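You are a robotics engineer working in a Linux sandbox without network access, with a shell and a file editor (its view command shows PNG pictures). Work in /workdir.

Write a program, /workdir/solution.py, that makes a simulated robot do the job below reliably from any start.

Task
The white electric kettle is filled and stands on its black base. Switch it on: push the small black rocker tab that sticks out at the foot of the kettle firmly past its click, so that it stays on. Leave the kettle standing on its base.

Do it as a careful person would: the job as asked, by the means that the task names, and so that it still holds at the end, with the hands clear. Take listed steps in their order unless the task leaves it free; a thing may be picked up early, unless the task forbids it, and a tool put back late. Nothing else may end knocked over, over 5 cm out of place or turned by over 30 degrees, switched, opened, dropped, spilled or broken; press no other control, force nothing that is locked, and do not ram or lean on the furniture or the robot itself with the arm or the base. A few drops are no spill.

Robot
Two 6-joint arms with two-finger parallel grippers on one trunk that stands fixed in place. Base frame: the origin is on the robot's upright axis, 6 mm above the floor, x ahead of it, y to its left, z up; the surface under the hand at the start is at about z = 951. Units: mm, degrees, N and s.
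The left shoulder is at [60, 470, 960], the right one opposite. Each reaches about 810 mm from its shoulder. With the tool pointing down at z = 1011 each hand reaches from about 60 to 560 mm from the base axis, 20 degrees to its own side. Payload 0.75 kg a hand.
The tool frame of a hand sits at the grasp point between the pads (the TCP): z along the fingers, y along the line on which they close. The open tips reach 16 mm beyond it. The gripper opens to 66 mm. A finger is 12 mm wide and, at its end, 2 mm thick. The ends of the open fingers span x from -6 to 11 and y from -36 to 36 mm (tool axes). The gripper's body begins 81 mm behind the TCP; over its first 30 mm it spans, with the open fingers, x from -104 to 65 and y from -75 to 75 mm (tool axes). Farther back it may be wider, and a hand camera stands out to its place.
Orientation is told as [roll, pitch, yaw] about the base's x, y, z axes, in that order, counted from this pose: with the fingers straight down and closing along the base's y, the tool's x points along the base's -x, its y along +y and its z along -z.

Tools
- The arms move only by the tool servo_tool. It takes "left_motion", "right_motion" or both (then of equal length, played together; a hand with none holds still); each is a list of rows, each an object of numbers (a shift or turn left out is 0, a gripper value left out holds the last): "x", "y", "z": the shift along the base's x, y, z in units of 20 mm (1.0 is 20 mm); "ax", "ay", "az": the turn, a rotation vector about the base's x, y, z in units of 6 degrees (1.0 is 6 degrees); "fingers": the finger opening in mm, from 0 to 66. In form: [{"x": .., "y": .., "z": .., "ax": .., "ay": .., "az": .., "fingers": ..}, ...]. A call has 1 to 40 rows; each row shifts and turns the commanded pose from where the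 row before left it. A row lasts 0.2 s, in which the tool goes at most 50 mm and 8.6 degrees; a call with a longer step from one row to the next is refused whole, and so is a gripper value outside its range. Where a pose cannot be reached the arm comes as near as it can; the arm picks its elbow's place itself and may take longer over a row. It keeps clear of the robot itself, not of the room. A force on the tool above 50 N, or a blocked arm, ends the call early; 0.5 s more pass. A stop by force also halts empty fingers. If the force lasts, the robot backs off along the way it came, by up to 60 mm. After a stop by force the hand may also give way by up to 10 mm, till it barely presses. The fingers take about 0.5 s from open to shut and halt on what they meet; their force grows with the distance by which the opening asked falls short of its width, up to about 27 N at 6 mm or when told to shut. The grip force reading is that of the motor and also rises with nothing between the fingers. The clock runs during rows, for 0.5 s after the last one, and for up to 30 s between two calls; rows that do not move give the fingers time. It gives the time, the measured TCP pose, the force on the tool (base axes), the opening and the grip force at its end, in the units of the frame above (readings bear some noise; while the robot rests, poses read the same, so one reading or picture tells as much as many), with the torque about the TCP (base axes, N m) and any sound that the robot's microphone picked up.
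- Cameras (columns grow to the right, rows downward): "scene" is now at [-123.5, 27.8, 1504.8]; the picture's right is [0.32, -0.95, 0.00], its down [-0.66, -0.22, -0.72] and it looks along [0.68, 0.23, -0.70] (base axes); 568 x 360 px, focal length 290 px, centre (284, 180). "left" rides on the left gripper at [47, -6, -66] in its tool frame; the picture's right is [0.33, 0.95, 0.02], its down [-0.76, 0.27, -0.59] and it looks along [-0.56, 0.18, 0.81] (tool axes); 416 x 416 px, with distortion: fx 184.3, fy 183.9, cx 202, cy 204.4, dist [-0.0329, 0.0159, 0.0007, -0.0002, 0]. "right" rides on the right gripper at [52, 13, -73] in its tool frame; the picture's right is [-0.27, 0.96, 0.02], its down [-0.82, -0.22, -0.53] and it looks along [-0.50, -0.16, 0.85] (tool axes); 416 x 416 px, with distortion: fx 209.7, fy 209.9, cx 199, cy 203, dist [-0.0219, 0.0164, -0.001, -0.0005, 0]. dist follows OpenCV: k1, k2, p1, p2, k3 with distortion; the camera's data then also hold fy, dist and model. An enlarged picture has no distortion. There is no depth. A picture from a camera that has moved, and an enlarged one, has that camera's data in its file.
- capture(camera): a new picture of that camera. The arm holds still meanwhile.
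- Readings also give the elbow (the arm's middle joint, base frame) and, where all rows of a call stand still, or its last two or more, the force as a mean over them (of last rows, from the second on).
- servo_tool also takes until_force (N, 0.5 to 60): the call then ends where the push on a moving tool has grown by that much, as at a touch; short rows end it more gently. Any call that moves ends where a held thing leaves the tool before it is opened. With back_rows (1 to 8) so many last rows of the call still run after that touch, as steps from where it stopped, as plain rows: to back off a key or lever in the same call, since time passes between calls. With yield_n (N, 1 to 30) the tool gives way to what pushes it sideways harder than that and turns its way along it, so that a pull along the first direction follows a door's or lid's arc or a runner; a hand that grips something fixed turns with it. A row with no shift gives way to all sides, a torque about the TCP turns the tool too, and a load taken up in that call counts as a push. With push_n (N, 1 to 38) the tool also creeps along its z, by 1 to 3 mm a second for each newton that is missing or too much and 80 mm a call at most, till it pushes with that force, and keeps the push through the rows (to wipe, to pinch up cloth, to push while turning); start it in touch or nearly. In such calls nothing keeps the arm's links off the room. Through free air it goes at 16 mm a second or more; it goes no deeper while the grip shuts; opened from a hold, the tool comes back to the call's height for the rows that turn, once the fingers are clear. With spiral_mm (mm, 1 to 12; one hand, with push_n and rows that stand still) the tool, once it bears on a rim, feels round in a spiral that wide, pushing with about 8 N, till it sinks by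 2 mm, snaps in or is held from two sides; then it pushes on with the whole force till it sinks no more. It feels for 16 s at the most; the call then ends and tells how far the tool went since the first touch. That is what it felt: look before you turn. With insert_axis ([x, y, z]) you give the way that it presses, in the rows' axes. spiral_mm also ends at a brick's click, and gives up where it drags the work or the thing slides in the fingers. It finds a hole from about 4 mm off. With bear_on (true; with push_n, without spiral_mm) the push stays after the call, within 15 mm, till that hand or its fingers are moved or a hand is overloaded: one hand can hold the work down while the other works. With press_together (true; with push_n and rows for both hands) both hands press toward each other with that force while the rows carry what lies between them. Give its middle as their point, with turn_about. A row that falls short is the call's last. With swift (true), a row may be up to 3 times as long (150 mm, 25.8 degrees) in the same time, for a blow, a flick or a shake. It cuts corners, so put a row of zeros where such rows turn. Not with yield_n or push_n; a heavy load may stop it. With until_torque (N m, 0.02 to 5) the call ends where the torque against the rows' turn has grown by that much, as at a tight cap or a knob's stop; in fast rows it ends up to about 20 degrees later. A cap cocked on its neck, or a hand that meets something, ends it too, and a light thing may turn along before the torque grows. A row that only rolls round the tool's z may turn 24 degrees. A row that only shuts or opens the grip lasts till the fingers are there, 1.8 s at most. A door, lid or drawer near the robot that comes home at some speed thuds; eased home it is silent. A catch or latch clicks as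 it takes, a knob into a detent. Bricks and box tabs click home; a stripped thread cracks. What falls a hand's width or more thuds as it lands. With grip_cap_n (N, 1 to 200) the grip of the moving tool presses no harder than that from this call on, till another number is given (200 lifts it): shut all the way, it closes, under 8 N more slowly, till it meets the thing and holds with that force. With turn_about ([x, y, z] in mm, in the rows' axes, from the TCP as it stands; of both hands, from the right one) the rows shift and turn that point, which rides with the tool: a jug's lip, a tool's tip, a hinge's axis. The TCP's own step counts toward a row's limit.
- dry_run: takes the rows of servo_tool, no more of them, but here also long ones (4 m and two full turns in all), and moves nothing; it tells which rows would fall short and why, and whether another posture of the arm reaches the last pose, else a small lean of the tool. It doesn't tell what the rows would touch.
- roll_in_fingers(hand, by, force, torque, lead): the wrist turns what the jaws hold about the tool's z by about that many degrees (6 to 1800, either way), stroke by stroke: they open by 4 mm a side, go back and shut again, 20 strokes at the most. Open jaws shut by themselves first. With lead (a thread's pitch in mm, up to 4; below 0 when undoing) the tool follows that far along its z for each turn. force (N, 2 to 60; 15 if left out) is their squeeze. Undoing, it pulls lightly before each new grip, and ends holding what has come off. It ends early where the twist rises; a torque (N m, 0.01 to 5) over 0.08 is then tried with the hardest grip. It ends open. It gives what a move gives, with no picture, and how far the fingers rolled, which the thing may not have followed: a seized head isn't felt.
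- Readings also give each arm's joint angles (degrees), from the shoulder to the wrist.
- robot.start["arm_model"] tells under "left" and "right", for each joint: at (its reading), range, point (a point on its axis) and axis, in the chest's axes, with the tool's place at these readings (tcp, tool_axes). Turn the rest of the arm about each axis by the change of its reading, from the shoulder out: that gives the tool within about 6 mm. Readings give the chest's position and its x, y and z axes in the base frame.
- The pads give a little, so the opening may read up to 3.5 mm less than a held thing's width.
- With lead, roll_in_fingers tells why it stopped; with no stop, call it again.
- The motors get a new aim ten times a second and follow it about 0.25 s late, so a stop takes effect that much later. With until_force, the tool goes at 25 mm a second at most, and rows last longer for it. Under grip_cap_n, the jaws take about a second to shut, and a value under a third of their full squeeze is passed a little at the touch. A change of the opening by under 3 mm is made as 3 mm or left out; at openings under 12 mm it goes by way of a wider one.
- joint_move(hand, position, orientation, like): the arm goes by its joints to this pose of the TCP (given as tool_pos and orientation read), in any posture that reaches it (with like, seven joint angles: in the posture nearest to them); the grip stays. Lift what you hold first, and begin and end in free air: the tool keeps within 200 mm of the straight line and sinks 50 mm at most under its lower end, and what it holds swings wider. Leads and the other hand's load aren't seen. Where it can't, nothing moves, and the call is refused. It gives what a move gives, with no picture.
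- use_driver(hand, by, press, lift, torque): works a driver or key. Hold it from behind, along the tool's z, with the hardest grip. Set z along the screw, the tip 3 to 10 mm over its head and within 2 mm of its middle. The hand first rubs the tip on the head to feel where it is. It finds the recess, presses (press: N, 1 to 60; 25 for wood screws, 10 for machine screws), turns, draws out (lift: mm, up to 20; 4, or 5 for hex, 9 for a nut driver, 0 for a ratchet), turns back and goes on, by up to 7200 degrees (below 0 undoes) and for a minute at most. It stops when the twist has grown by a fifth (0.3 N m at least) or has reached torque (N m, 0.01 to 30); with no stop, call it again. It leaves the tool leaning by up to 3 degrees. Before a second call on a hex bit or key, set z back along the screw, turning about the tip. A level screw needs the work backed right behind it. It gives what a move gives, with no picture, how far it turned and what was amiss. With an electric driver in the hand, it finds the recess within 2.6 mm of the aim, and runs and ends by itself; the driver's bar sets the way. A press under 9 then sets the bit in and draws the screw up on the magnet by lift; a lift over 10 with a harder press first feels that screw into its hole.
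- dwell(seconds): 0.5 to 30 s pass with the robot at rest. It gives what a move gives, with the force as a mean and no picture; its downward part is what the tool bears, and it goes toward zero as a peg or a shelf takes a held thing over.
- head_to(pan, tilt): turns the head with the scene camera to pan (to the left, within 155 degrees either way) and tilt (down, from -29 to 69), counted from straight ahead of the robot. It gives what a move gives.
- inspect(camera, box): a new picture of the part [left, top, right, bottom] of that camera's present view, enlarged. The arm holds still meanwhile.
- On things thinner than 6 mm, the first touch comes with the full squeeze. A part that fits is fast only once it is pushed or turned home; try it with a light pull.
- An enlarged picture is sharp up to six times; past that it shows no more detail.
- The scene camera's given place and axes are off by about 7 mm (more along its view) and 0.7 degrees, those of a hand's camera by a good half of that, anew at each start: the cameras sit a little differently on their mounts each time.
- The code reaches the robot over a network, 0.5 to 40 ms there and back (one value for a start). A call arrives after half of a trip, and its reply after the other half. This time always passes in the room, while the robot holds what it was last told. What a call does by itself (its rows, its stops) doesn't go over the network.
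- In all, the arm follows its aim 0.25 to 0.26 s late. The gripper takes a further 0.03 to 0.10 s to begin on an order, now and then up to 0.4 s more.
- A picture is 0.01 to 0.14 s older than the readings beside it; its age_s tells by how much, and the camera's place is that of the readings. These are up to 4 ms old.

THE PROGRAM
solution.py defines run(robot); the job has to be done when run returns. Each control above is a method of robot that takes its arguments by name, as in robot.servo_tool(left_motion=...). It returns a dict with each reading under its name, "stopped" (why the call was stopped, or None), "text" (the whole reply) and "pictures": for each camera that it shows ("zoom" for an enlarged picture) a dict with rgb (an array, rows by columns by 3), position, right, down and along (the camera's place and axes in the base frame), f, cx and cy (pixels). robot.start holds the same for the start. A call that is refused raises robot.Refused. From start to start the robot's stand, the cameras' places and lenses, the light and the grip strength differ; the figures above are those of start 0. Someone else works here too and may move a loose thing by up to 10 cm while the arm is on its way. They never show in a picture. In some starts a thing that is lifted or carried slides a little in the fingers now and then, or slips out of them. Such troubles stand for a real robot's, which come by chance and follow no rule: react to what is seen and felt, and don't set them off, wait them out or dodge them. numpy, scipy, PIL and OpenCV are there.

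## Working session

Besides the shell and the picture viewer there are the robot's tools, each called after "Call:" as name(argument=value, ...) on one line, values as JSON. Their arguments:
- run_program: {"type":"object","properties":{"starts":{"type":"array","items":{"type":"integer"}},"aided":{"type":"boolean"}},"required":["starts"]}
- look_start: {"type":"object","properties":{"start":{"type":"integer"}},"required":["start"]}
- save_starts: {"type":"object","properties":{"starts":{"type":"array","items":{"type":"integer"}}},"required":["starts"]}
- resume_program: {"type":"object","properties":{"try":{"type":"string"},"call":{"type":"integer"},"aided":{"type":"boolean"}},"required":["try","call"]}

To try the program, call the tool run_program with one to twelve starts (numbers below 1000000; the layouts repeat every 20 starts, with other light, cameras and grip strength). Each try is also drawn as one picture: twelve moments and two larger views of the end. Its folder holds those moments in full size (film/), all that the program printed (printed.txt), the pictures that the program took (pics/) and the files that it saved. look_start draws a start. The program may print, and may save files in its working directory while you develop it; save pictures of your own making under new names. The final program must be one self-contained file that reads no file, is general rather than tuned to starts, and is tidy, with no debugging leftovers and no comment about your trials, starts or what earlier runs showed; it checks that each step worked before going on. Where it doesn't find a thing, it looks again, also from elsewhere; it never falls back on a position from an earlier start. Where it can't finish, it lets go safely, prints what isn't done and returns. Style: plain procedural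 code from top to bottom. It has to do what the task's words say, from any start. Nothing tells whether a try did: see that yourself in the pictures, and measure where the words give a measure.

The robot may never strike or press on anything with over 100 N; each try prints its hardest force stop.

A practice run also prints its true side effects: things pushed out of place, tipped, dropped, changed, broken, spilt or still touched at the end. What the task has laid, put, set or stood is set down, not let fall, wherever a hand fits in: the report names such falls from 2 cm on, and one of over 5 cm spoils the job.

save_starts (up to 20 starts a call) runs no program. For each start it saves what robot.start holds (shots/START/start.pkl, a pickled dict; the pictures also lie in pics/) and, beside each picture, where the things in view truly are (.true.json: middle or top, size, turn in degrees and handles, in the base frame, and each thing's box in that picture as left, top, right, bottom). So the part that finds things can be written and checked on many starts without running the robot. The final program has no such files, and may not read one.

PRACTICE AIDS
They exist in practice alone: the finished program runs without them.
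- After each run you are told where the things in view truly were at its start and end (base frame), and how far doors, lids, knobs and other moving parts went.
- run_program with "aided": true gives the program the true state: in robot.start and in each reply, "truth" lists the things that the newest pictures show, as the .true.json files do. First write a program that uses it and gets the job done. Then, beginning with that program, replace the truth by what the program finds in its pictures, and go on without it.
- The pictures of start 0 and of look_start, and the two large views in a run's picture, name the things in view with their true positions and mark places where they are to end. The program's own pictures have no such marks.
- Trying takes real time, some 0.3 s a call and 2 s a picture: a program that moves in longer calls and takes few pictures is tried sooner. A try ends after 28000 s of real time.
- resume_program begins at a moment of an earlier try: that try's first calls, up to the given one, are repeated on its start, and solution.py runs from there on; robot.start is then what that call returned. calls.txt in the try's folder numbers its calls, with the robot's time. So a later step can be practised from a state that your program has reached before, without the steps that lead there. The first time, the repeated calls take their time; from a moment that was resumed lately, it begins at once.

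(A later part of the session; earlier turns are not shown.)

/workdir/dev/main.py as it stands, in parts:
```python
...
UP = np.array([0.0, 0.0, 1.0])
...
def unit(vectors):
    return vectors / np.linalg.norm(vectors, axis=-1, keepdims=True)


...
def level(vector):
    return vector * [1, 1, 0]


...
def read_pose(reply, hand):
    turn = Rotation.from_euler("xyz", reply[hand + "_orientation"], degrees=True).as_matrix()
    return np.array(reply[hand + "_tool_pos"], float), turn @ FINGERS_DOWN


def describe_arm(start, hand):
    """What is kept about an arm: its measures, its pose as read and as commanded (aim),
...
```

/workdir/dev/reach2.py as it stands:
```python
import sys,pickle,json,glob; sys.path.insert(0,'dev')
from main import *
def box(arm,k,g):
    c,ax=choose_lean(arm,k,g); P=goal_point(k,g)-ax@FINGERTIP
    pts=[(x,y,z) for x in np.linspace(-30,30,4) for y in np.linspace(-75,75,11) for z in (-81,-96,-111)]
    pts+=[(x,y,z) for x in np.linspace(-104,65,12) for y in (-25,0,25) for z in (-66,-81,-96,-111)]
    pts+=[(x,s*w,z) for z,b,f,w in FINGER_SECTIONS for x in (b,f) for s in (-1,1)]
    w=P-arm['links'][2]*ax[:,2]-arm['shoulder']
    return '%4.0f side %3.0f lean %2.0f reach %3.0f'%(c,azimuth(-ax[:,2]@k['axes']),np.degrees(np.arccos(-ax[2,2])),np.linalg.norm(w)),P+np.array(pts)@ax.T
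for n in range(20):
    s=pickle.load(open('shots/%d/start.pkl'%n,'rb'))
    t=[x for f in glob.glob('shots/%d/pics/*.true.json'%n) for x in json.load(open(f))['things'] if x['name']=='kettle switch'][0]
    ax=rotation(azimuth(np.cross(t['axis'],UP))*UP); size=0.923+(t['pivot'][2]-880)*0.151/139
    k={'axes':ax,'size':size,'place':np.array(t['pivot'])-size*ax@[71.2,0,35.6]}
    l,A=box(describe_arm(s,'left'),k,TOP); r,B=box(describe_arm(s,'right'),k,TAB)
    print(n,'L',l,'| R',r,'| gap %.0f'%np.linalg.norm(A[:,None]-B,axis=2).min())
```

```bash
cd /workdir; sed -n 275,385p dev/main.py
```

```text
        jacobian = ((moved - pixels) * normals).sum(axis=2) / 0.1
        stiffness = np.repeat([1e-3, leeway ** -2], 3)
        pull = np.r_[0, 0, 0, rotation_vector(expected_axes @ pose[1].T)]
        step = np.linalg.solve((jacobian * weights) @ jacobian.T + np.diag(stiffness),
                               (jacobian * weights) @ offsets + stiffness * pull)
        pose = pose[0] + step[:3], rotation(step[3:]) @ pose[1]
    return pose


def match(picture, model, pose):
    """The share of the model's visible points that lie on an edge of the picture."""
    _, pixels, normals = visible_edges(picture, model, pose)
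    if len(pixels) < 15:
        return 0.0
    offsets, strengths = nearest_edges(brightness(picture, 0.7), pixels, normals, 3)
    return float(np.mean((strengths > 0) & (np.abs(offsets) < 1.3)))


def best_fit(picture, model, poses, expected_axes, leeway, reach):
    """The pose that matches best once refined, or None where none matches well."""
    poses = [refine(picture, model, pose, expected_axes, leeway, reach) for pose in poses]
    matches = [match(picture, model, pose) for pose in poses]
    return poses[np.argmax(matches)] if max(matches, default=0) >= MIN_MATCH else None


def lamp_is_lit(picture, pose):
    """Whether the tab shows a bright spot with a blue glow round it."""
    lamp = pose[0] + pose[1] @ LAMP_POINT
    radius = 9 * picture["f"] / np.linalg.norm(lamp - picture["position"])
    column, row = project(picture, lamp)
    rows, columns = np.indices(picture["rgb"].shape[:2])
    red, _, blue = picture["rgb"][np.hypot(columns - column, rows - row) < radius].astype(float).T
    glow = (blue > 1.3 * red + 15).sum()
    return bool(len(blue) and blue.max() > 150 and glow > 0.08 * len(blue))


# ---------------------------------------------------------------- the head camera

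def upright(axes):
    return rotation(azimuth(axes[:, 0]) * UP)


def turned_guesses(picture, position, step):
    """Upright poses at one position, in all turns that leave the tab in sight."""
    facing = azimuth(picture["position"] - position)
    return [(position, rotation((facing + turn) * UP)) for turn in range(-80, 81, step)]


def likely_places(picture):
    """Up to three places within the arms' reach that look most like the kettle."""
    height, width = picture["rgb"].shape[:2]
    guesses = []
    for row in range(24, height, 48):
        for column in range(24, width, 48):
            for distance in np.geomspace(720, 1250, 7):
                x, y, z = place = picture["position"] + distance * ray(picture, (column, row))
                if 350 < x < 950 and abs(y) < 450 and 720 < z < 1150:
                    guesses += turned_guesses(picture, place, 20)
    places = []
    for place, _ in search(picture, kettle_outline, guesses, 26, 1.0):
        pixel = project(picture, place)
        if all(np.linalg.norm(pixel - project(picture, other)) > 25 for other in places):
            places.append(place)
        if len(places) == 3:
            break
    return places


def inspect_place(robot, picture, place):
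    """Fit the kettle in an enlarged picture of a place; None if it isn't there."""
    middle = place + UP * LID_HEIGHT / 2
    pixel = project(picture, middle)
    half = 175 * picture["f"] / ((middle - picture["position"]) @ picture["along"])
    box = np.clip([pixel - half, pixel + half], 0, picture["rgb"].shape[1::-1])
    zoom = robot.inspect(camera="scene", box=box.astype(int).ravel().tolist())["pictures"]["zoom"]
    guesses = []
    for factor in np.geomspace(0.83, 1.2, 11):
        guesses += turned_guesses(zoom, zoom["position"] + factor * (place - zoom["position"]), 8)
    poses = search(zoom, kettle_outline, guesses, 30, 2.5)[:3]
    pose = best_fit(zoom, kettle_outline, poses, upright(poses[0][1]), 2.0, 8) if poses else None
    if pose is None:
        return None
    return {"head": zoom["position"], "head_eye": eye_in(zoom, pose), "axes": upright(pose[1]),
            "lit": lamp_is_lit(zoom, pose)}


def find_kettle(robot):
    """Look round with the head till the kettle is found; None if it is nowhere."""
    for pan, tilt in ((0, 34), (18, 38), (-18, 38), (0, 24), (40, 34), (-40, 34)):
        robot.head_to(pan=pan, tilt=tilt)
        robot.dwell(seconds=0.5)
        picture = robot.capture(camera="scene")["pictures"]["scene"]
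        for place in likely_places(picture):
            kettle = inspect_place(robot, picture, place)
            if kettle:
                return kettle
    return None


def place_for_size(kettle, size):
    """Where on the head's line of sight a kettle of this size would stand."""
    return kettle["head"] - size * kettle["axes"] @ kettle["head_eye"]


def goal_point(kettle, goal):
    return kettle["place"] + kettle["size"] * kettle["axes"] @ goal["point"]


# ---------------------------------------------------------------- moving an arm

def read_pose(reply, hand):
```

```bash
cd /workdir; python3 dev/reach2.py; cat runs/016_start4/log.txt | cut -c1-260; ls runs/016_start4
```

```text
0 L    1 side -75 lean 88 reach 512 | R   10 side   5 lean 54 reach 566 | gap 89
1 L    0 side -70 lean 88 reach 554 | R    0 side   0 lean 48 reach 555 | gap 73
2 L    0 side -70 lean 88 reach 485 | R    0 side   0 lean 48 reach 488 | gap 60
3 L    0 side -70 lean 88 reach 507 | R    0 side   0 lean 48 reach 551 | gap 62
4 L    1 side -75 lean 88 reach 550 | R    0 side   0 lean 48 reach 432 | gap 58
5 L    1 side -75 lean 88 reach 549 | R    0 side  -0 lean 48 reach 471 | gap 62
6 L    1 side -75 lean 88 reach 515 | R   14 side  10 lean 54 reach 569 | gap 90
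7 L    1 side -75 lean 88 reach 527 | R   23 side   5 lean 56 reach 572 | gap 98
8 L    1 side -75 lean 88 reach 513 | R    0 side   0 lean 48 reach 550 | gap 66
9 L   86 side -60 lean 96 reach 586 | R    0 side  -0 lean 48 reach 503 | gap 62
10 L    1 side -65 lean 88 reach 464 | R    0 side   0 lean 48 reach 524 | gap 68
11 L    4 side -70 lean 90 reach 566 | R    0 side  -0 lean 48 reach 539 | gap 76
12 L    0 side -70 lean 88 reach 496 | R    0 side  -0 lean 48 reach 514 | gap 56
13 L    0 side -70 lean 88 reach 492 | R    0 side  -0 lean 48 reach 446 | gap 57
14 L    0 side -70 lean 88 reach 389 | R    0 side   0 lean 48 reach 544 | gap 58
15 L   75 side -65 lean 96 reach 584 | R    1 side   0 lean 50 reach 563 | gap 74
16 L    2 side -80 lean 88 reach 491 | R    0 side   0 lean 48 reach 526 | gap 82
17 L    0 side -70 lean 88 reach 538 | R   65 side  15 lean 56 reach 583 | gap 96
18 L    0 side -70 lean 88 reach 444 | R    0 side  -0 lean 48 reach 552 | gap 54
19 L    0 side -70 lean 88 reach 556 | R    0 side  -0 lean 48 reach 561 | gap 71
mv l 2.9 rel  F [9.1, -9.1, 10.3] q [ 34.4 -15.6  79.8   0.6 115.6] 
   fit 0 kettle_outline True match 0.98 tab 0.91 lit False
   fit 1 fingers_outline True match 0.92
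mv l 10.0 rel [  98.6 -227.5  113.9] F [0.0, -2.3, 4.0] q [ 41.7   2.1 114.3 -44.8   3.4] 
   fit 2 kettle_outline True match 0.81 tab 0.75 lit False
  measure_kettle True size 0.907 pp [573.7 -45.1 953.8] d [-69.3  -9.5  54.5] rel [  31.9 -206.5   59.4] skew [-1.7 -2.7 -2.5]
mv l 12.5 rel [  43.3 -127.3   40.5] F [-11.6, 12.7, -2.4] q [44.3 16.  95.3  7.3 13. ] 
   fit 3 kettle_outline True match 0.85 tab 0.81 lit False
  track_kettle True size 0.907 pp [574.7 -43.1 955.2] d [0.9 2.  1.4] rel [  45.  -125.9   39.1] skew [-1.3 -3.7 -1.2]
mv l 14.1 rel [  45.2 -125.8   39.2] F [-5.8, 5.4, 1.4] q [44.3 16.  95.3  7.2 13. ] 
 approach None cost 0 side -72 lean 61
mv l 15.8 rel [  41.2 -112.7  -19.6] F [-13.4, 8.6, 2.6] q [44.6 18.6 91.5 26.3  2.3] 
  steady_kettle the arm was held up on its way size 0.907 pp [ 591.5  -59.7 1053.1] d [0. 0. 0.] rel [  41.2 -112.7  -19.6] skew [-1.3 -3.7 -1.2]
mv l 17.7 rel [  43.6 -116.3   13. ] F [2.8, -3.3, -5.1] q [44.6 15.7 91.3 31.8  2.5] 
mv l 20.0 rel [  88.4 -246.2  104. ] F [11.1, -10.3, 1.9] q [ 44.1 -13.5 110.4   9.6  10.7] 
mv l 24.7 rel [ 168.  -561.8   99.8] F [1.5, -1.5, 5.1] q [ 22.  -20.2  92.6  10.2 125.2] 
   fit 4 kettle_outline True match 0.98 tab 0.91 lit False
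calls.txt
film
film.png
fits.pkl
log.txt
pics
printed.txt
solution.py
```

```bash
cd /workdir; sed -n 383,395p dev/main.py; cat runs/016_start4/calls.txt | cut -c1-400; cat runs/016_start11/log.txt | cut -c1-220; cat dev/kin.py
```

```text
# ---------------------------------------------------------------- moving an arm

def read_pose(reply, hand):
    turn = Rotation.from_euler("xyz", reply[hand + "_orientation"], degrees=True).as_matrix()
    return np.array(reply[hand + "_tool_pos"], float), turn @ FINGERS_DOWN


def describe_arm(start, hand):
    """What is kept about an arm: its measures, its pose as read and as commanded (aim),
    how far it trails the aim, the tool's axes for its goal, and the errors of its camera's
    place (mount) and orientation (skew)."""
    model = start["arm_model"][hand]
    chain = np.array([model["point"][1], model["point"][3], model["point"][5], model["tcp"]])
1 2.9 s servo_tool
2 4.1 s head_to
3 5.1 s dwell
4 5.1 s capture
5 5.8 s inspect
6 6.2 s capture
7 10.0 s servo_tool
8 10.0 s capture
9 12.5 s servo_tool
10 12.5 s capture
11 14.1 s servo_tool
12 15.8 s servo_tool
13 17.7 s servo_tool
14 20.0 s servo_tool
15 24.7 s servo_tool
16 25.7 s head_to
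17 26.7 s dwell
18 26.8 s capture
19 27.4 s inspect
   fit 0 kettle_outline True match 0.97 tab 0.88 lit False
   fit 1 fingers_outline True match 1.00
mv l 7.5 rel [  74.  -209.9   92.8] F [1.0, -0.3, 6.4] q [ 33.8 -15.2  95.   10.7  42.6] 
   fit 2 kettle_outline True match 0.91 tab 0.88 lit False
  measure_kettle True size 1.060 pp [ 620.5   51.4 1076.5] d [ 37.2   6.1 -29.1] rel [ 109.8 -221.7  121.8] skew [-1.5  2.3  1.5]
mv l 11.0 rel [  49.6 -120.8   41.4] F [-14.0, 7.0, -4.3] q [32.7  5.6 88.5 19.6 27.1] 
   fit 3 kettle_outline True match 0.86 tab 0.88 lit False
  track_kettle True size 1.060 pp [ 619.3   50.6 1076.8] d [-1.2 -0.9  0.3] rel [  48.1 -121.    41.1] skew [-1.5  2.3  1.4]
mv l 13.0 rel [  47.2 -121.1   42.5] F [-12.8, 7.2, -5.5] q [32.7  5.6 88.3 19.2 27.2] 
 approach None cost 4 side -70 lean 61
mv l 16.6 rel [ 21.9 -64.8  38.2] F [-14.4, 6.4, 0.7] q [34.1 17.  70.1 56.6  8.3] 
mv l 18.9 rel [-2.6  1.  18.8] F [-22.8, 10.2, -6.4] q [35.3 34.2 46.1 26.4 12.5] 
mv l 23.2 rel [-6.4  8.1  2. ] F [-19.6, 8.5, 9.0] q [35.3 36.3 45.3 26.6 12. ] 
  steady_kettle None size 1.060 pp [ 639.8   31.9 1191.3] d [0. 0. 0.] rel [-6.4  8.1  2. ] skew [-1.5  2.3  1.4]
   fit 4 fingers_outline True match 0.95
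mv r 26.4 rel [202.8   0.6 144.6] F [-7.2, -11.4, -7.5] q [ 52.8  -8.6  92.4 -23.2  54.1] 
   fit 5 kettle_outline True match 0.93 tab 0.78 lit False
  measure_kettle True size 1.042 pp [ 557.9  -50.7 1009.3] d [-6.4  6.4  8. ] rel [200.1   9.2 136.6] skew [-0.8 -0.3 -0.9]
mv r 29.7 rel [85.5 -2.5 73.9] F [-12.7, -12.1, -6.6] q [ 48.1  12.7  78.  -22.5  46.4] 
   fit 6 kettle_outline True match 0.93 tab 0.91 lit False
  track_kettle True size 1.042 pp [ 560.5  -51.  1006.7] d [ 2.6 -0.3 -2.6] rel [87.7 -4.  76.5] skew [-0.8 -0.3 -1.1]
mv r 31.7 rel [24.1 -2.4 41.1] F [-14.3, -14.1, -5.1] q [ 45.2  25.6  65.2 -20.   45.3] 
   fit 7 kettle_outline True match 0.89 tab 0.84 lit False
  track_kettle True size 1.042 pp [ 562.4  -51.8 1006.5] d [ 1.9 -0.8 -0.1] rel [25.4 -4.  41.3] skew [-0.8 -0.  -1.1]
mv r 33.3 rel [24.7 -4.2 41.7] F [-15.1, -16.2, -7.1] q [ 45.2  25.8  65.  -20.   45.3] 
 approach None cost 0 side -2 lean 48
mv r 35.2 rel [ 3.3  1.1 18.1] F [-16.6, -14.9, -4.3] q [ 44.   30.7  61.1 -19.3  44.3] 
   fit 8 kettle_outline True match 0.78 tab 0.94 lit False
  track_kettle True size 1.042 pp [ 562.3  -52.5 1006.1] d [-0.1 -0.7 -0.4] rel [ 3.   0.5 18.6] skew [-0.8 -0.2 -1.2]
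mv r 36.9 rel [ 0.4 -0.1  9.8] F [-8.2, -6.2, 1.9] q [ 43.9  31.6  61.1 -19.3  43.6] 
mv r 38.0 rel [-0.1 -0.6  6.3] F [-11.3, -11.2, -3.2] q [ 43.9  31.9  61.1 -19.1  43.6] 
mv r 39.1 rel [-0.1 -0.7  5.5] F [-4.6, -2.8, 3.4] q [ 43.9  32.   61.1 -19.1  43.6] 
mv r 40.2 rel [-0.1 -0.1  0. ] F [-13.8, -13.5, -2.3] q [ 43.9  32.4  61.1 -19.3  43.7] 
mv r 41.3 rel [-0.3  0.   0. ] F [-9.3, -8.8, 1.6] q [ 43.9  32.4  61.1 -19.4  43.7] 
mv r 42.5 rel [-0.8 -0.3 -0. ] F [-8.0, -8.3, 2.8] q [ 43.9  32.5  61.1 -19.4  43.5] 
mv r 43.6 rel [-3.1  0.5  0.1] F [-14.0, -13.6, 0.3] q [ 43.9  33.   60.3 -19.8  44. ] 
mv r 44.7 rel [-3.6  0.2 -0.1] F [-6.6, -5.9, 5.4] q [ 43.9  33.   60.4 -19.8  43.6] 
mv r 45.8 rel [-3.9 -0.2 -0. ] F [2.5, 2.5, 10.5] q [ 43.9  33.   60.4 -19.8  43.5] 
mv r 46.9 rel [-3.8 -0.7 -0.2] F [-12.0, -11.5, 4.0] q [ 43.9  33.   60.4 -19.6  43.5] 
mv r 48.0 rel [-4.4 -0.8 -0.2] F [-1.8, -0.6, 10.9] q [ 43.9  33.1  60.4 -19.6  43.3] 
mv r 49.1 rel [-4.9 -1.1 -0.4] F [-12.1, -12.5, 6.8] q [ 43.9  33.2  60.2 -19.5  43.2] 
mv r 50.3 rel [-5.3 -1.  -0.3] F [4.0, 3.7, 15.2] q [ 43.9  33.3  60.2 -19.6  43.1] 
mv r 51.4 rel [-5.6 -0.1 -0.3] F [-1.0, -1.4, 14.4] q [ 43.9  33.3  60.2 -20.   43.1] 
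mv r 52.5 rel [-6.1 -0.8 -0.5] F [5.0, 5.7, 19.2] q [ 43.9  33.2  60.5 -20.   42.6] 
mv r 53.6 rel [-6.1 -1.  -0.4] F [8.3, 9.4, 22.0] q [ 43.9  33.2  60.5 -19.9  42.6] 
mv r 54.7 rel [-6.1  0.  -0.5] F [0.2, 0.5, 16.5] q [ 43.9  33.2  60.5 -20.3  42.6] 
mv r 55.8 rel [-6.3 -0.2 -0.6] F [10.5, 10.2, 24.5] q [ 43.9  33.2  60.5 -20.3  42.5] 
mv r 57.0 rel [-6.5 -0.5 -0.9] F [2.1, 3.0, 20.9] q [ 43.9  33.2  60.6 -20.1  42.4] 
mv r 58.1 rel [ -5.4  -0.8 -11.8] F [4.6, 7.1, 20.9] q [ 43.9  33.9  61.1 -20.   42.3]  heard: click
mv r 61.3 rel [  0.9   0.7 -12.4] F [12.9, 11.4, -0.4] q [ 43.9  33.   62.1 -19.3  43.2] 
  press_tab None size 1.042 pp [ 562.3  -52.5 1006.1] d [0. 0. 0.] rel [  0.9   0.7 -12.4] skew [-0.8 -0.2 -1.2]
mv r 63.2 rel [ 6.1  2.8 40.4] F [16.9, 18.2, 4.4] q [ 43.8  28.3  62.1 -19.5  43.4] 
mv r 65.5 rel [143.4   0.2 124. ] F [11.3, 12.3, 5.8] q [ 50.3   0.7  86.4 -24.6  47.9] 
mv r 68.6 rel [399.5 100.6 163. ] F [3.6, 3.4, -1.1] q [ 35.6 -15.5  82.1  -0.5 114.4] 
mv l 71.3 rel [-110.6  -38.9  208. ] F [4.3, -1.7, -6.8] q [35.2 34.2 45.5 25.4 12.8] 
mv l 73.7 rel [ -55.3 -169.2  303.2] F [16.8, -8.3, 5.8] q [33.4  3.6 74.8 35.3 13.6] 
mv l 78.4 rel [  96.3 -478.9  167.7] F [11.0, -8.1, 9.6] q [ 35.3 -15.2  80.8  -0.4 115.2] 
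   fit 9 kettle_outline True match 0.90 tab 0.56 lit True
import numpy as np
from scipy.spatial.transform import Rotation as Rot
R0=np.diag([-1.,1,-1])
J=[0,1,3,4,5,6]
def model(s,h):
    m=s['arm_model'][h]; A=np.array(s['chest axes']).T; o=np.array(s['chest position'])
    return dict(at=np.array(m['at'])[J],point=np.array(m['point'])[J]@A.T+o,axis=np.array(m['axis'])[J]@A.T,tcp=A@m['tcp']+o,R=Rot.from_matrix(A@np.array(m['tool_axes']).T).as_matrix(),range=np.array(m['range'])[J])
def fk(m,q):
    R=np.eye(3);t=np.zeros(3);ax=[];pt=[]
    Ts=Rot.from_rotvec(m['axis']*np.radians(q-m['at'])[:,None]).as_matrix()
    for a,p,T in zip(m['axis'],m['point'],Ts):
        ax.append(R@a);pt.append(R@p+t)
        t=t+R@(p-T@p);R=R@T
    P=R@m['tcp']+t
    ax=np.array(ax)
    return P,R@m['R'],np.vstack([np.radians(np.cross(ax,P-pt)).T,ax.T])
def ik(m,P,R,q):
    q=np.array(q,float)
    for i in range(100):
        p,r,Jc=fk(m,q)
        e=np.r_[P-p,Rot.from_matrix(R@r.T).as_rotvec(degrees=True)]
        if np.abs(e).max()<1e-3:break
        d=Jc.T@np.linalg.solve(Jc@Jc.T+1e-4*np.eye(6),e)
        q=np.clip(q+d*min(1,10/np.abs(d).max()),*m['range'].T)
    return q
```

View /workdir/runs/016_start11/film.png

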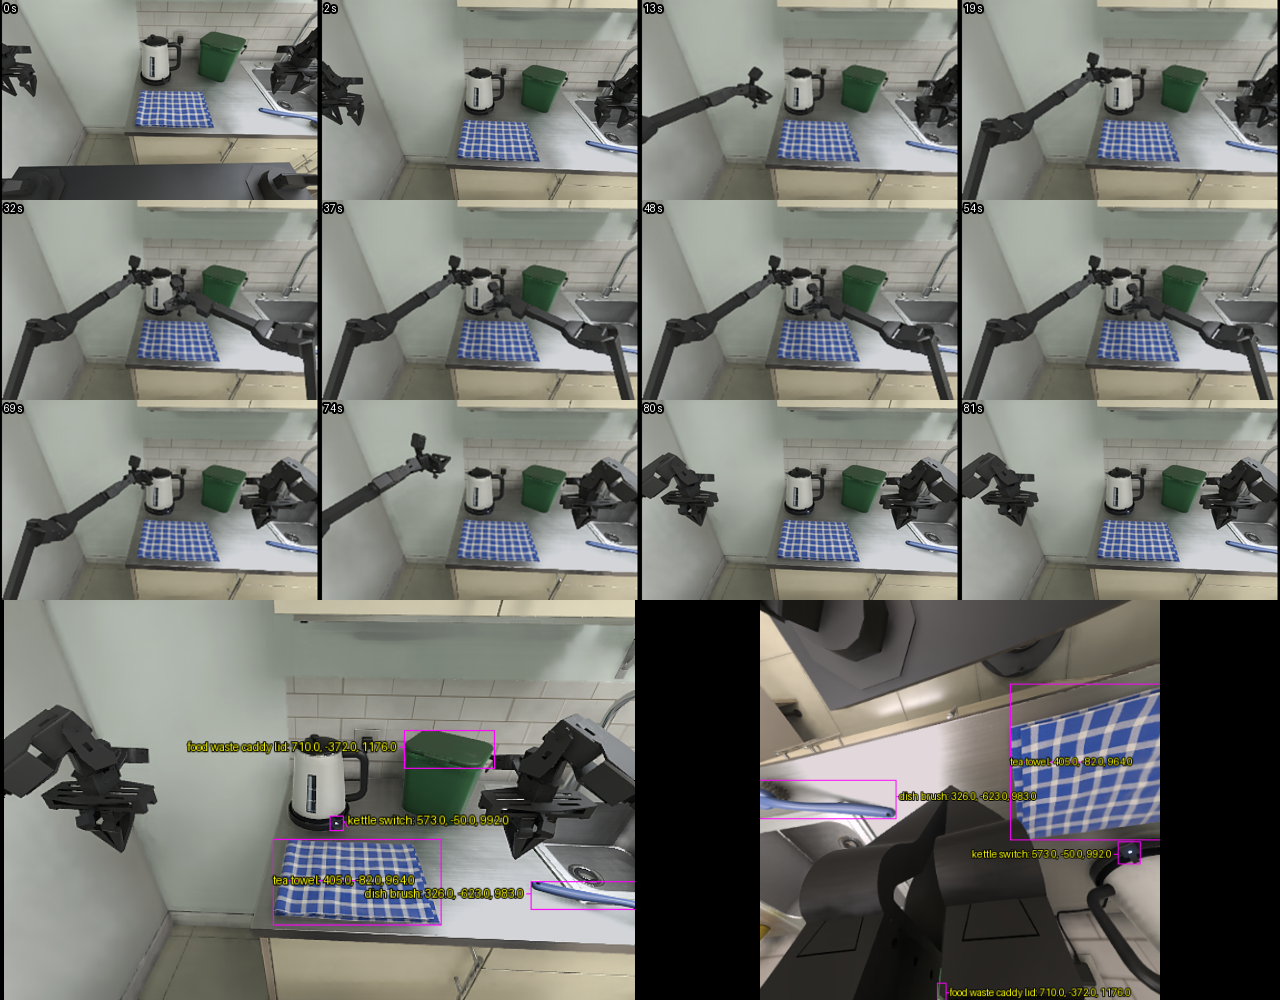

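```bash
cd /workdir; cat > /tmp/probe_tail.py <<'EOF'

def run(robot):
    arm=describe_arm(robot.start,'left') if 'arm_model' in robot.start else None
    print(robot.start.keys())
    p,ax=read_pose(robot.start,'left')
    side=unit(np.cross(UP,ax[:,2]))
    turn=-28*side; shift=np.array([0,0,60.])+50*unit(level(ax[:,2]))
    n=9
    row=dict(zip(("x", "y", "z", "ax", "ay", "az"), (np.r_[shift / 20, turn / 6] / n).tolist()))
    r=robot.dry_run(left_motion=[row]*n); print(r['text']); print({k:v for k,v in r.items() if k not in('text','pictures')})
    r=robot.servo_tool(left_motion=[row]*n+[{}]); print(r['text']); print({k:v for k,v in r.items() if k not in('text','pictures')})
    r=robot.servo_tool(left_motion=[{}]*3); print(r['text'])
    print('wanted',p+shift)
    if arm: print(robot.start['arm_model']['left']['range'])
EOF
cat dev/main.py /tmp/probe_tail.py > solution.py
```

```text
(no output)
```

Call:
resume_program(try="016_start4", call=11)

```text
start 4: the program ran to its end; ended at 17 s after 3 calls; force stops 0; side effects: none; picture: runs/017_start4/film.png
truly, at the start (base frame, mm): kettle switch middle [533.0, -132.0, 880.0], turned to 0.0 degrees (shut 0.0, open 14.0); tea towel middle [388.0, -149.0, 847.0], its own corners [[270.0, -293.0, 846.0], [275.0, -292.0, 847.0], [274.0, -286.0, 849.0], [275.0, -282.0, 851.0]], 26% lying open; food waste caddy lid middle [654.0, -392.0, 1020.0], turned to -0.0 degrees (shut 0.0, open 108.0); kettle lid middle [626.0, -92.0, 1043.0], turned to -0.0 degrees (shut 0.0, open 82.0); food waste caddy middle [655.0, -392.0, 929.0], turned -80.0 degrees; kettle middle [623.0, -117.0, 950.0], turned -95.0 degrees; dish brush middle [276.0, -603.0, 863.0], turned -95.0 degrees; food waste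 caddy handle middle [734.0, -378.0, 982.0], turned to -94.0 degrees (shut -94.0, open 94.0); kettle base middle [626.0, -88.0, 856.0], turned -95.0 degrees
truly, at the end (base frame, mm): kettle switch middle [533.0, -132.0, 880.0], turned to 0.0 degrees (shut 0.0, open 14.0); kettle lid middle [626.0, -92.0, 1043.0], turned to -0.0 degrees (shut 0.0, open 82.0); kettle middle [623.0, -117.0, 950.0], turned -95.0 degrees; kettle base middle [626.0, -88.0, 856.0], turned -95.0 degrees; tea towel middle [388.0, -149.0, 847.0], its own corners [[270.0, -293.0, 846.0], [275.0, -292.0, 847.0], [274.0, -286.0, 849.0], [275.0, -282.0, 851.0]], 26% lying open; food waste caddy lid middle [654.0, -392.0, 1020.0], turned to -0.0 degrees (shut 0.0, open 108.0); food waste caddy middle [655.0, -392.0, 929.0], turned -80.0 degrees; kettle base cord middle [778.0, -181.0, 865.0]; dish brush middle [276.0, -603.0, 863.0], turned -95.0 degrees; food waste caddy handle middle [734.0, -378.0, 982.0], turned to -94.0 degrees (shut -94.0, open 94.0); kettle base plug middle [815.0, -241.0, 974.0], turned -95.0 degrees
truly, parts that move: kettle switch turns from 0 (shut) to 14 (open) degrees: 0 at the start, 0 to 0 on the way, 0 at the end; food waste caddy lid turns from 0 (shut) to 108 (open) degrees: -0 at the start, -0 to -0 on the way, -0 at the end; kettle lid turns from 0 (shut) to 82 (open) degrees: -0 at the start, -0 to -0 on the way, -0 at the end; food waste caddy handle turns from -94 (shut) to 94 (open) degrees: -94 at the start, -94 to -94 on the way, -94 at the end
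.9]
right_orientation: [-0.3, 0.4, 0.1]
right_contact_force: [1.8, 0.4, 2.1]
right_moment: [0.05, 0.13, 0.04]
right_gripper_width: 65.9
right_gripper_force: 0.1
right_joint angles: [28.0, -5.6, 0.0, 82.9, -0.1, 103.3, 27.8]
right_elbow: [86.0, -455.9, 1264.0]
left joints allow a turn about the tool's z of: [160.0, -240.0]
chest position: [0.1, -0.0, 960.0]
chest axes: [[1.0, 0.0, 0.0], [0.0, 1.0, 0.0], [0.0, 0.0, 1.0]]
head pan, tilt: [0.0, 34.0]
{'stopped': None, 't': 15.6, 'left_tool_pos': [486.3, 43.0, 1032.8], 'left_orientation': [-3.0, -65.3, -42.6], 'left_contact_force': [-10.4, 7.2, 2.4], 'left_moment': [0.07, 0.08, -0.05], 'left_gripper_width': 0.0, 'left_gripper_force': 25.9, 'left_joint angles': [44.6, 16.9, 0.0, 95.4, 25.8, 2.7, -24.9], 'left_elbow': [163.0, 369.1, 1230.1], 'left hand out of reach, approached as far as the arm can': "row 4 (row 4: the arm can't take that pose from this posture; short by 6.0 mm and 2.0 degrees)", 'right_tool_pos': [343.5, -319.9, 1130.9], 'right_orientation': [-0.3, 0.4, 0.1], 'right_contact_force': [1.8, 0.4, 2.1], 'right_moment': [0.05, 0.13, 0.04], 'right_gripper_width': 65.9, 'right_gripper_force': 0.1, 'right_joint angles': [28.0, -5.6, 0.0, 82.9, -0.1, 103.3, 27.8], 'right_elbow': [86.0, -455.9, 1264.0], "left joints allow a turn about the tool's z of": [160.0, -240.0], 'chest position': [0.1, -0.0, 960.0], 'chest axes': [[1.0, 0.0, 0.0], [0.0, 1.0, 0.0], [0.0, 0.0, 1.0]], 'head pan, tilt': [0.0, 34.0]}
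t: 16.7
left_tool_pos: [486.3, 43.0, 1032.7]
left_orientation: [-3.3, -65.3, -42.4]
left_contact_force: [-10.7, 7.1, 1.5]
left_mean force: [-11.33, 7.25, 1.55]
left_moment: [0.1, -0.03, -0.08]
left_gripper_width: 0.0
left_gripper_force: 26.4
left_joint angles: [44.6, 16.9, 0.0, 95.4, 26.1, 2.7, -25.2]
left_elbow: [163.0, 369.1, 1230.1]
right_tool_pos: [343.5, -319.9, 1130.9]
right_orientation: [-0.3, 0.4, 0.1]
right_contact_force: [2.5, 0.1, 2.2]
right_mean force: [2.25, 0.43, 2.37]
right_moment: [0.06, 0.1, 0.05]
right_gripper_width: 65.9
right_gripper_force: 0.1
right_joint angles: [28.0, -5.6, 0.0, 82.9, -0.1, 103.3, 27.8]
right_elbow: [86.0, -455.9, 1264.0]
left joints allow a turn about the tool's z of: [160.0, -240.0]
chest position: [0.1, -0.0, 960.0]
chest axes: [[1.0, 0.0, 0.0], [0.0, 1.0, 0.0], [0.0, 0.0, 1.0]]
head pan, tilt: [0.0, 34.0]
wanted [ 509.169755     21.27615692 1070.3       ]
[[-175.0, 175.0], [-104.0, 70.0], [0.0, 0.0], [2.0, 178.0], [-175.0, 175.0], [-105.0, 126.0], [-175.0, 175.0]]
```

```bash
cd /workdir; head -c 2500 runs/017_start4/printed.txt
```

```text
dict_keys(['stopped', 'text', 't', 'left_tool_pos', 'left_orientation', 'left_contact_force', 'left_mean force', 'left_moment', 'left_gripper_width', 'left_gripper_force', 'left_joint angles', 'left_elbow', 'right_tool_pos', 'right_orientation', 'right_contact_force', 'right_mean force', 'right_moment', 'right_gripper_width', 'right_gripper_force', 'right_joint angles', 'right_elbow', "left joints allow a turn about the tool's z of", 'chest position', 'chest axes', 'head pan, tilt', 'pictures', 'arm_model'])
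left hand would fall short: row 4, 5, 6, 7, 8, 9 (row 4: the arm can't take that pose from this posture; short by 6.0 mm and 2.0 degrees; another posture of the arm reaches the last pose)
{'stopped': None, 'left hand would fall short': "row 4, 5, 6, 7, 8, 9 (row 4: the arm can't take that pose from this posture; short by 6.0 mm and 2.0 degrees; another posture of the arm reaches the last pose)"}
t: 15.6
left_tool_pos: [486.3, 43.0, 1032.8]
left_orientation: [-3.0, -65.3, -42.6]
left_contact_force: [-10.4, 7.2, 2.4]
left_moment: [0.07, 0.08, -0.05]
left_gripper_width: 0.0
left_gripper_force: 25.9
left_joint angles: [44.6, 16.9, 0.0, 95.4, 25.8, 2.7, -24.9]
left_elbow: [163.0, 369.1, 1230.1]
left hand out of reach, approached as far as the arm can: row 4 (row 4: the arm can't take that pose from this posture; short by 6.0 mm and 2.0 degrees)
right_tool_pos: [343.5, -319.9, 1130.9]
right_orientation: [-0.3, 0.4, 0.1]
right_contact_force: [1.8, 0.4, 2.1]
right_moment: [0.05, 0.13, 0.04]
right_gripper_width: 65.9
right_gripper_force: 0.1
right_joint angles: [28.0, -5.6, 0.0, 82.9, -0.1, 103.3, 27.8]
right_elbow: [86.0, -455.9, 1264.0]
left joints allow a turn about the tool's z of: [160.0, -240.0]
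chest position: [0.1, -0.0, 960.0]
chest axes: [[1.0, 0.0, 0.0], [0.0, 1.0, 0.0], [0.0, 0.0, 1.0]]
head pan, tilt: [0.0, 34.0]
{'stopped': None, 't': 15.6, 'left_tool_pos': [486.3, 43.0, 1032.8], 'left_orientation': [-3.0, -65.3, -42.6], 'left_contact_force': [-10.4, 7.2, 2.4], 'left_moment': [0.07, 0.08, -0.05], 'left_gripper_width': 0.0, 'left_gripper_force': 25.9, 'left_joint angles': [44.6, 16.9, 0.0, 95.4, 25.8, 2.7, -24.9], 'left_elbow': [163.0, 369.1, 1230.1], 'left hand out of reach, approached as far as the arm can': "row 4 (row 4: the arm can't take that pose from this posture; short by 6.0 mm and 2.0 degrees)", 'right_tool_pos': [343.5, -319.9, 1130.9], 'right_orientation': [-0.3, 0.4, 0.1], 'right_contact_force': [1.8, 0.4, 2.1], 'right_moment': [0.05,
```

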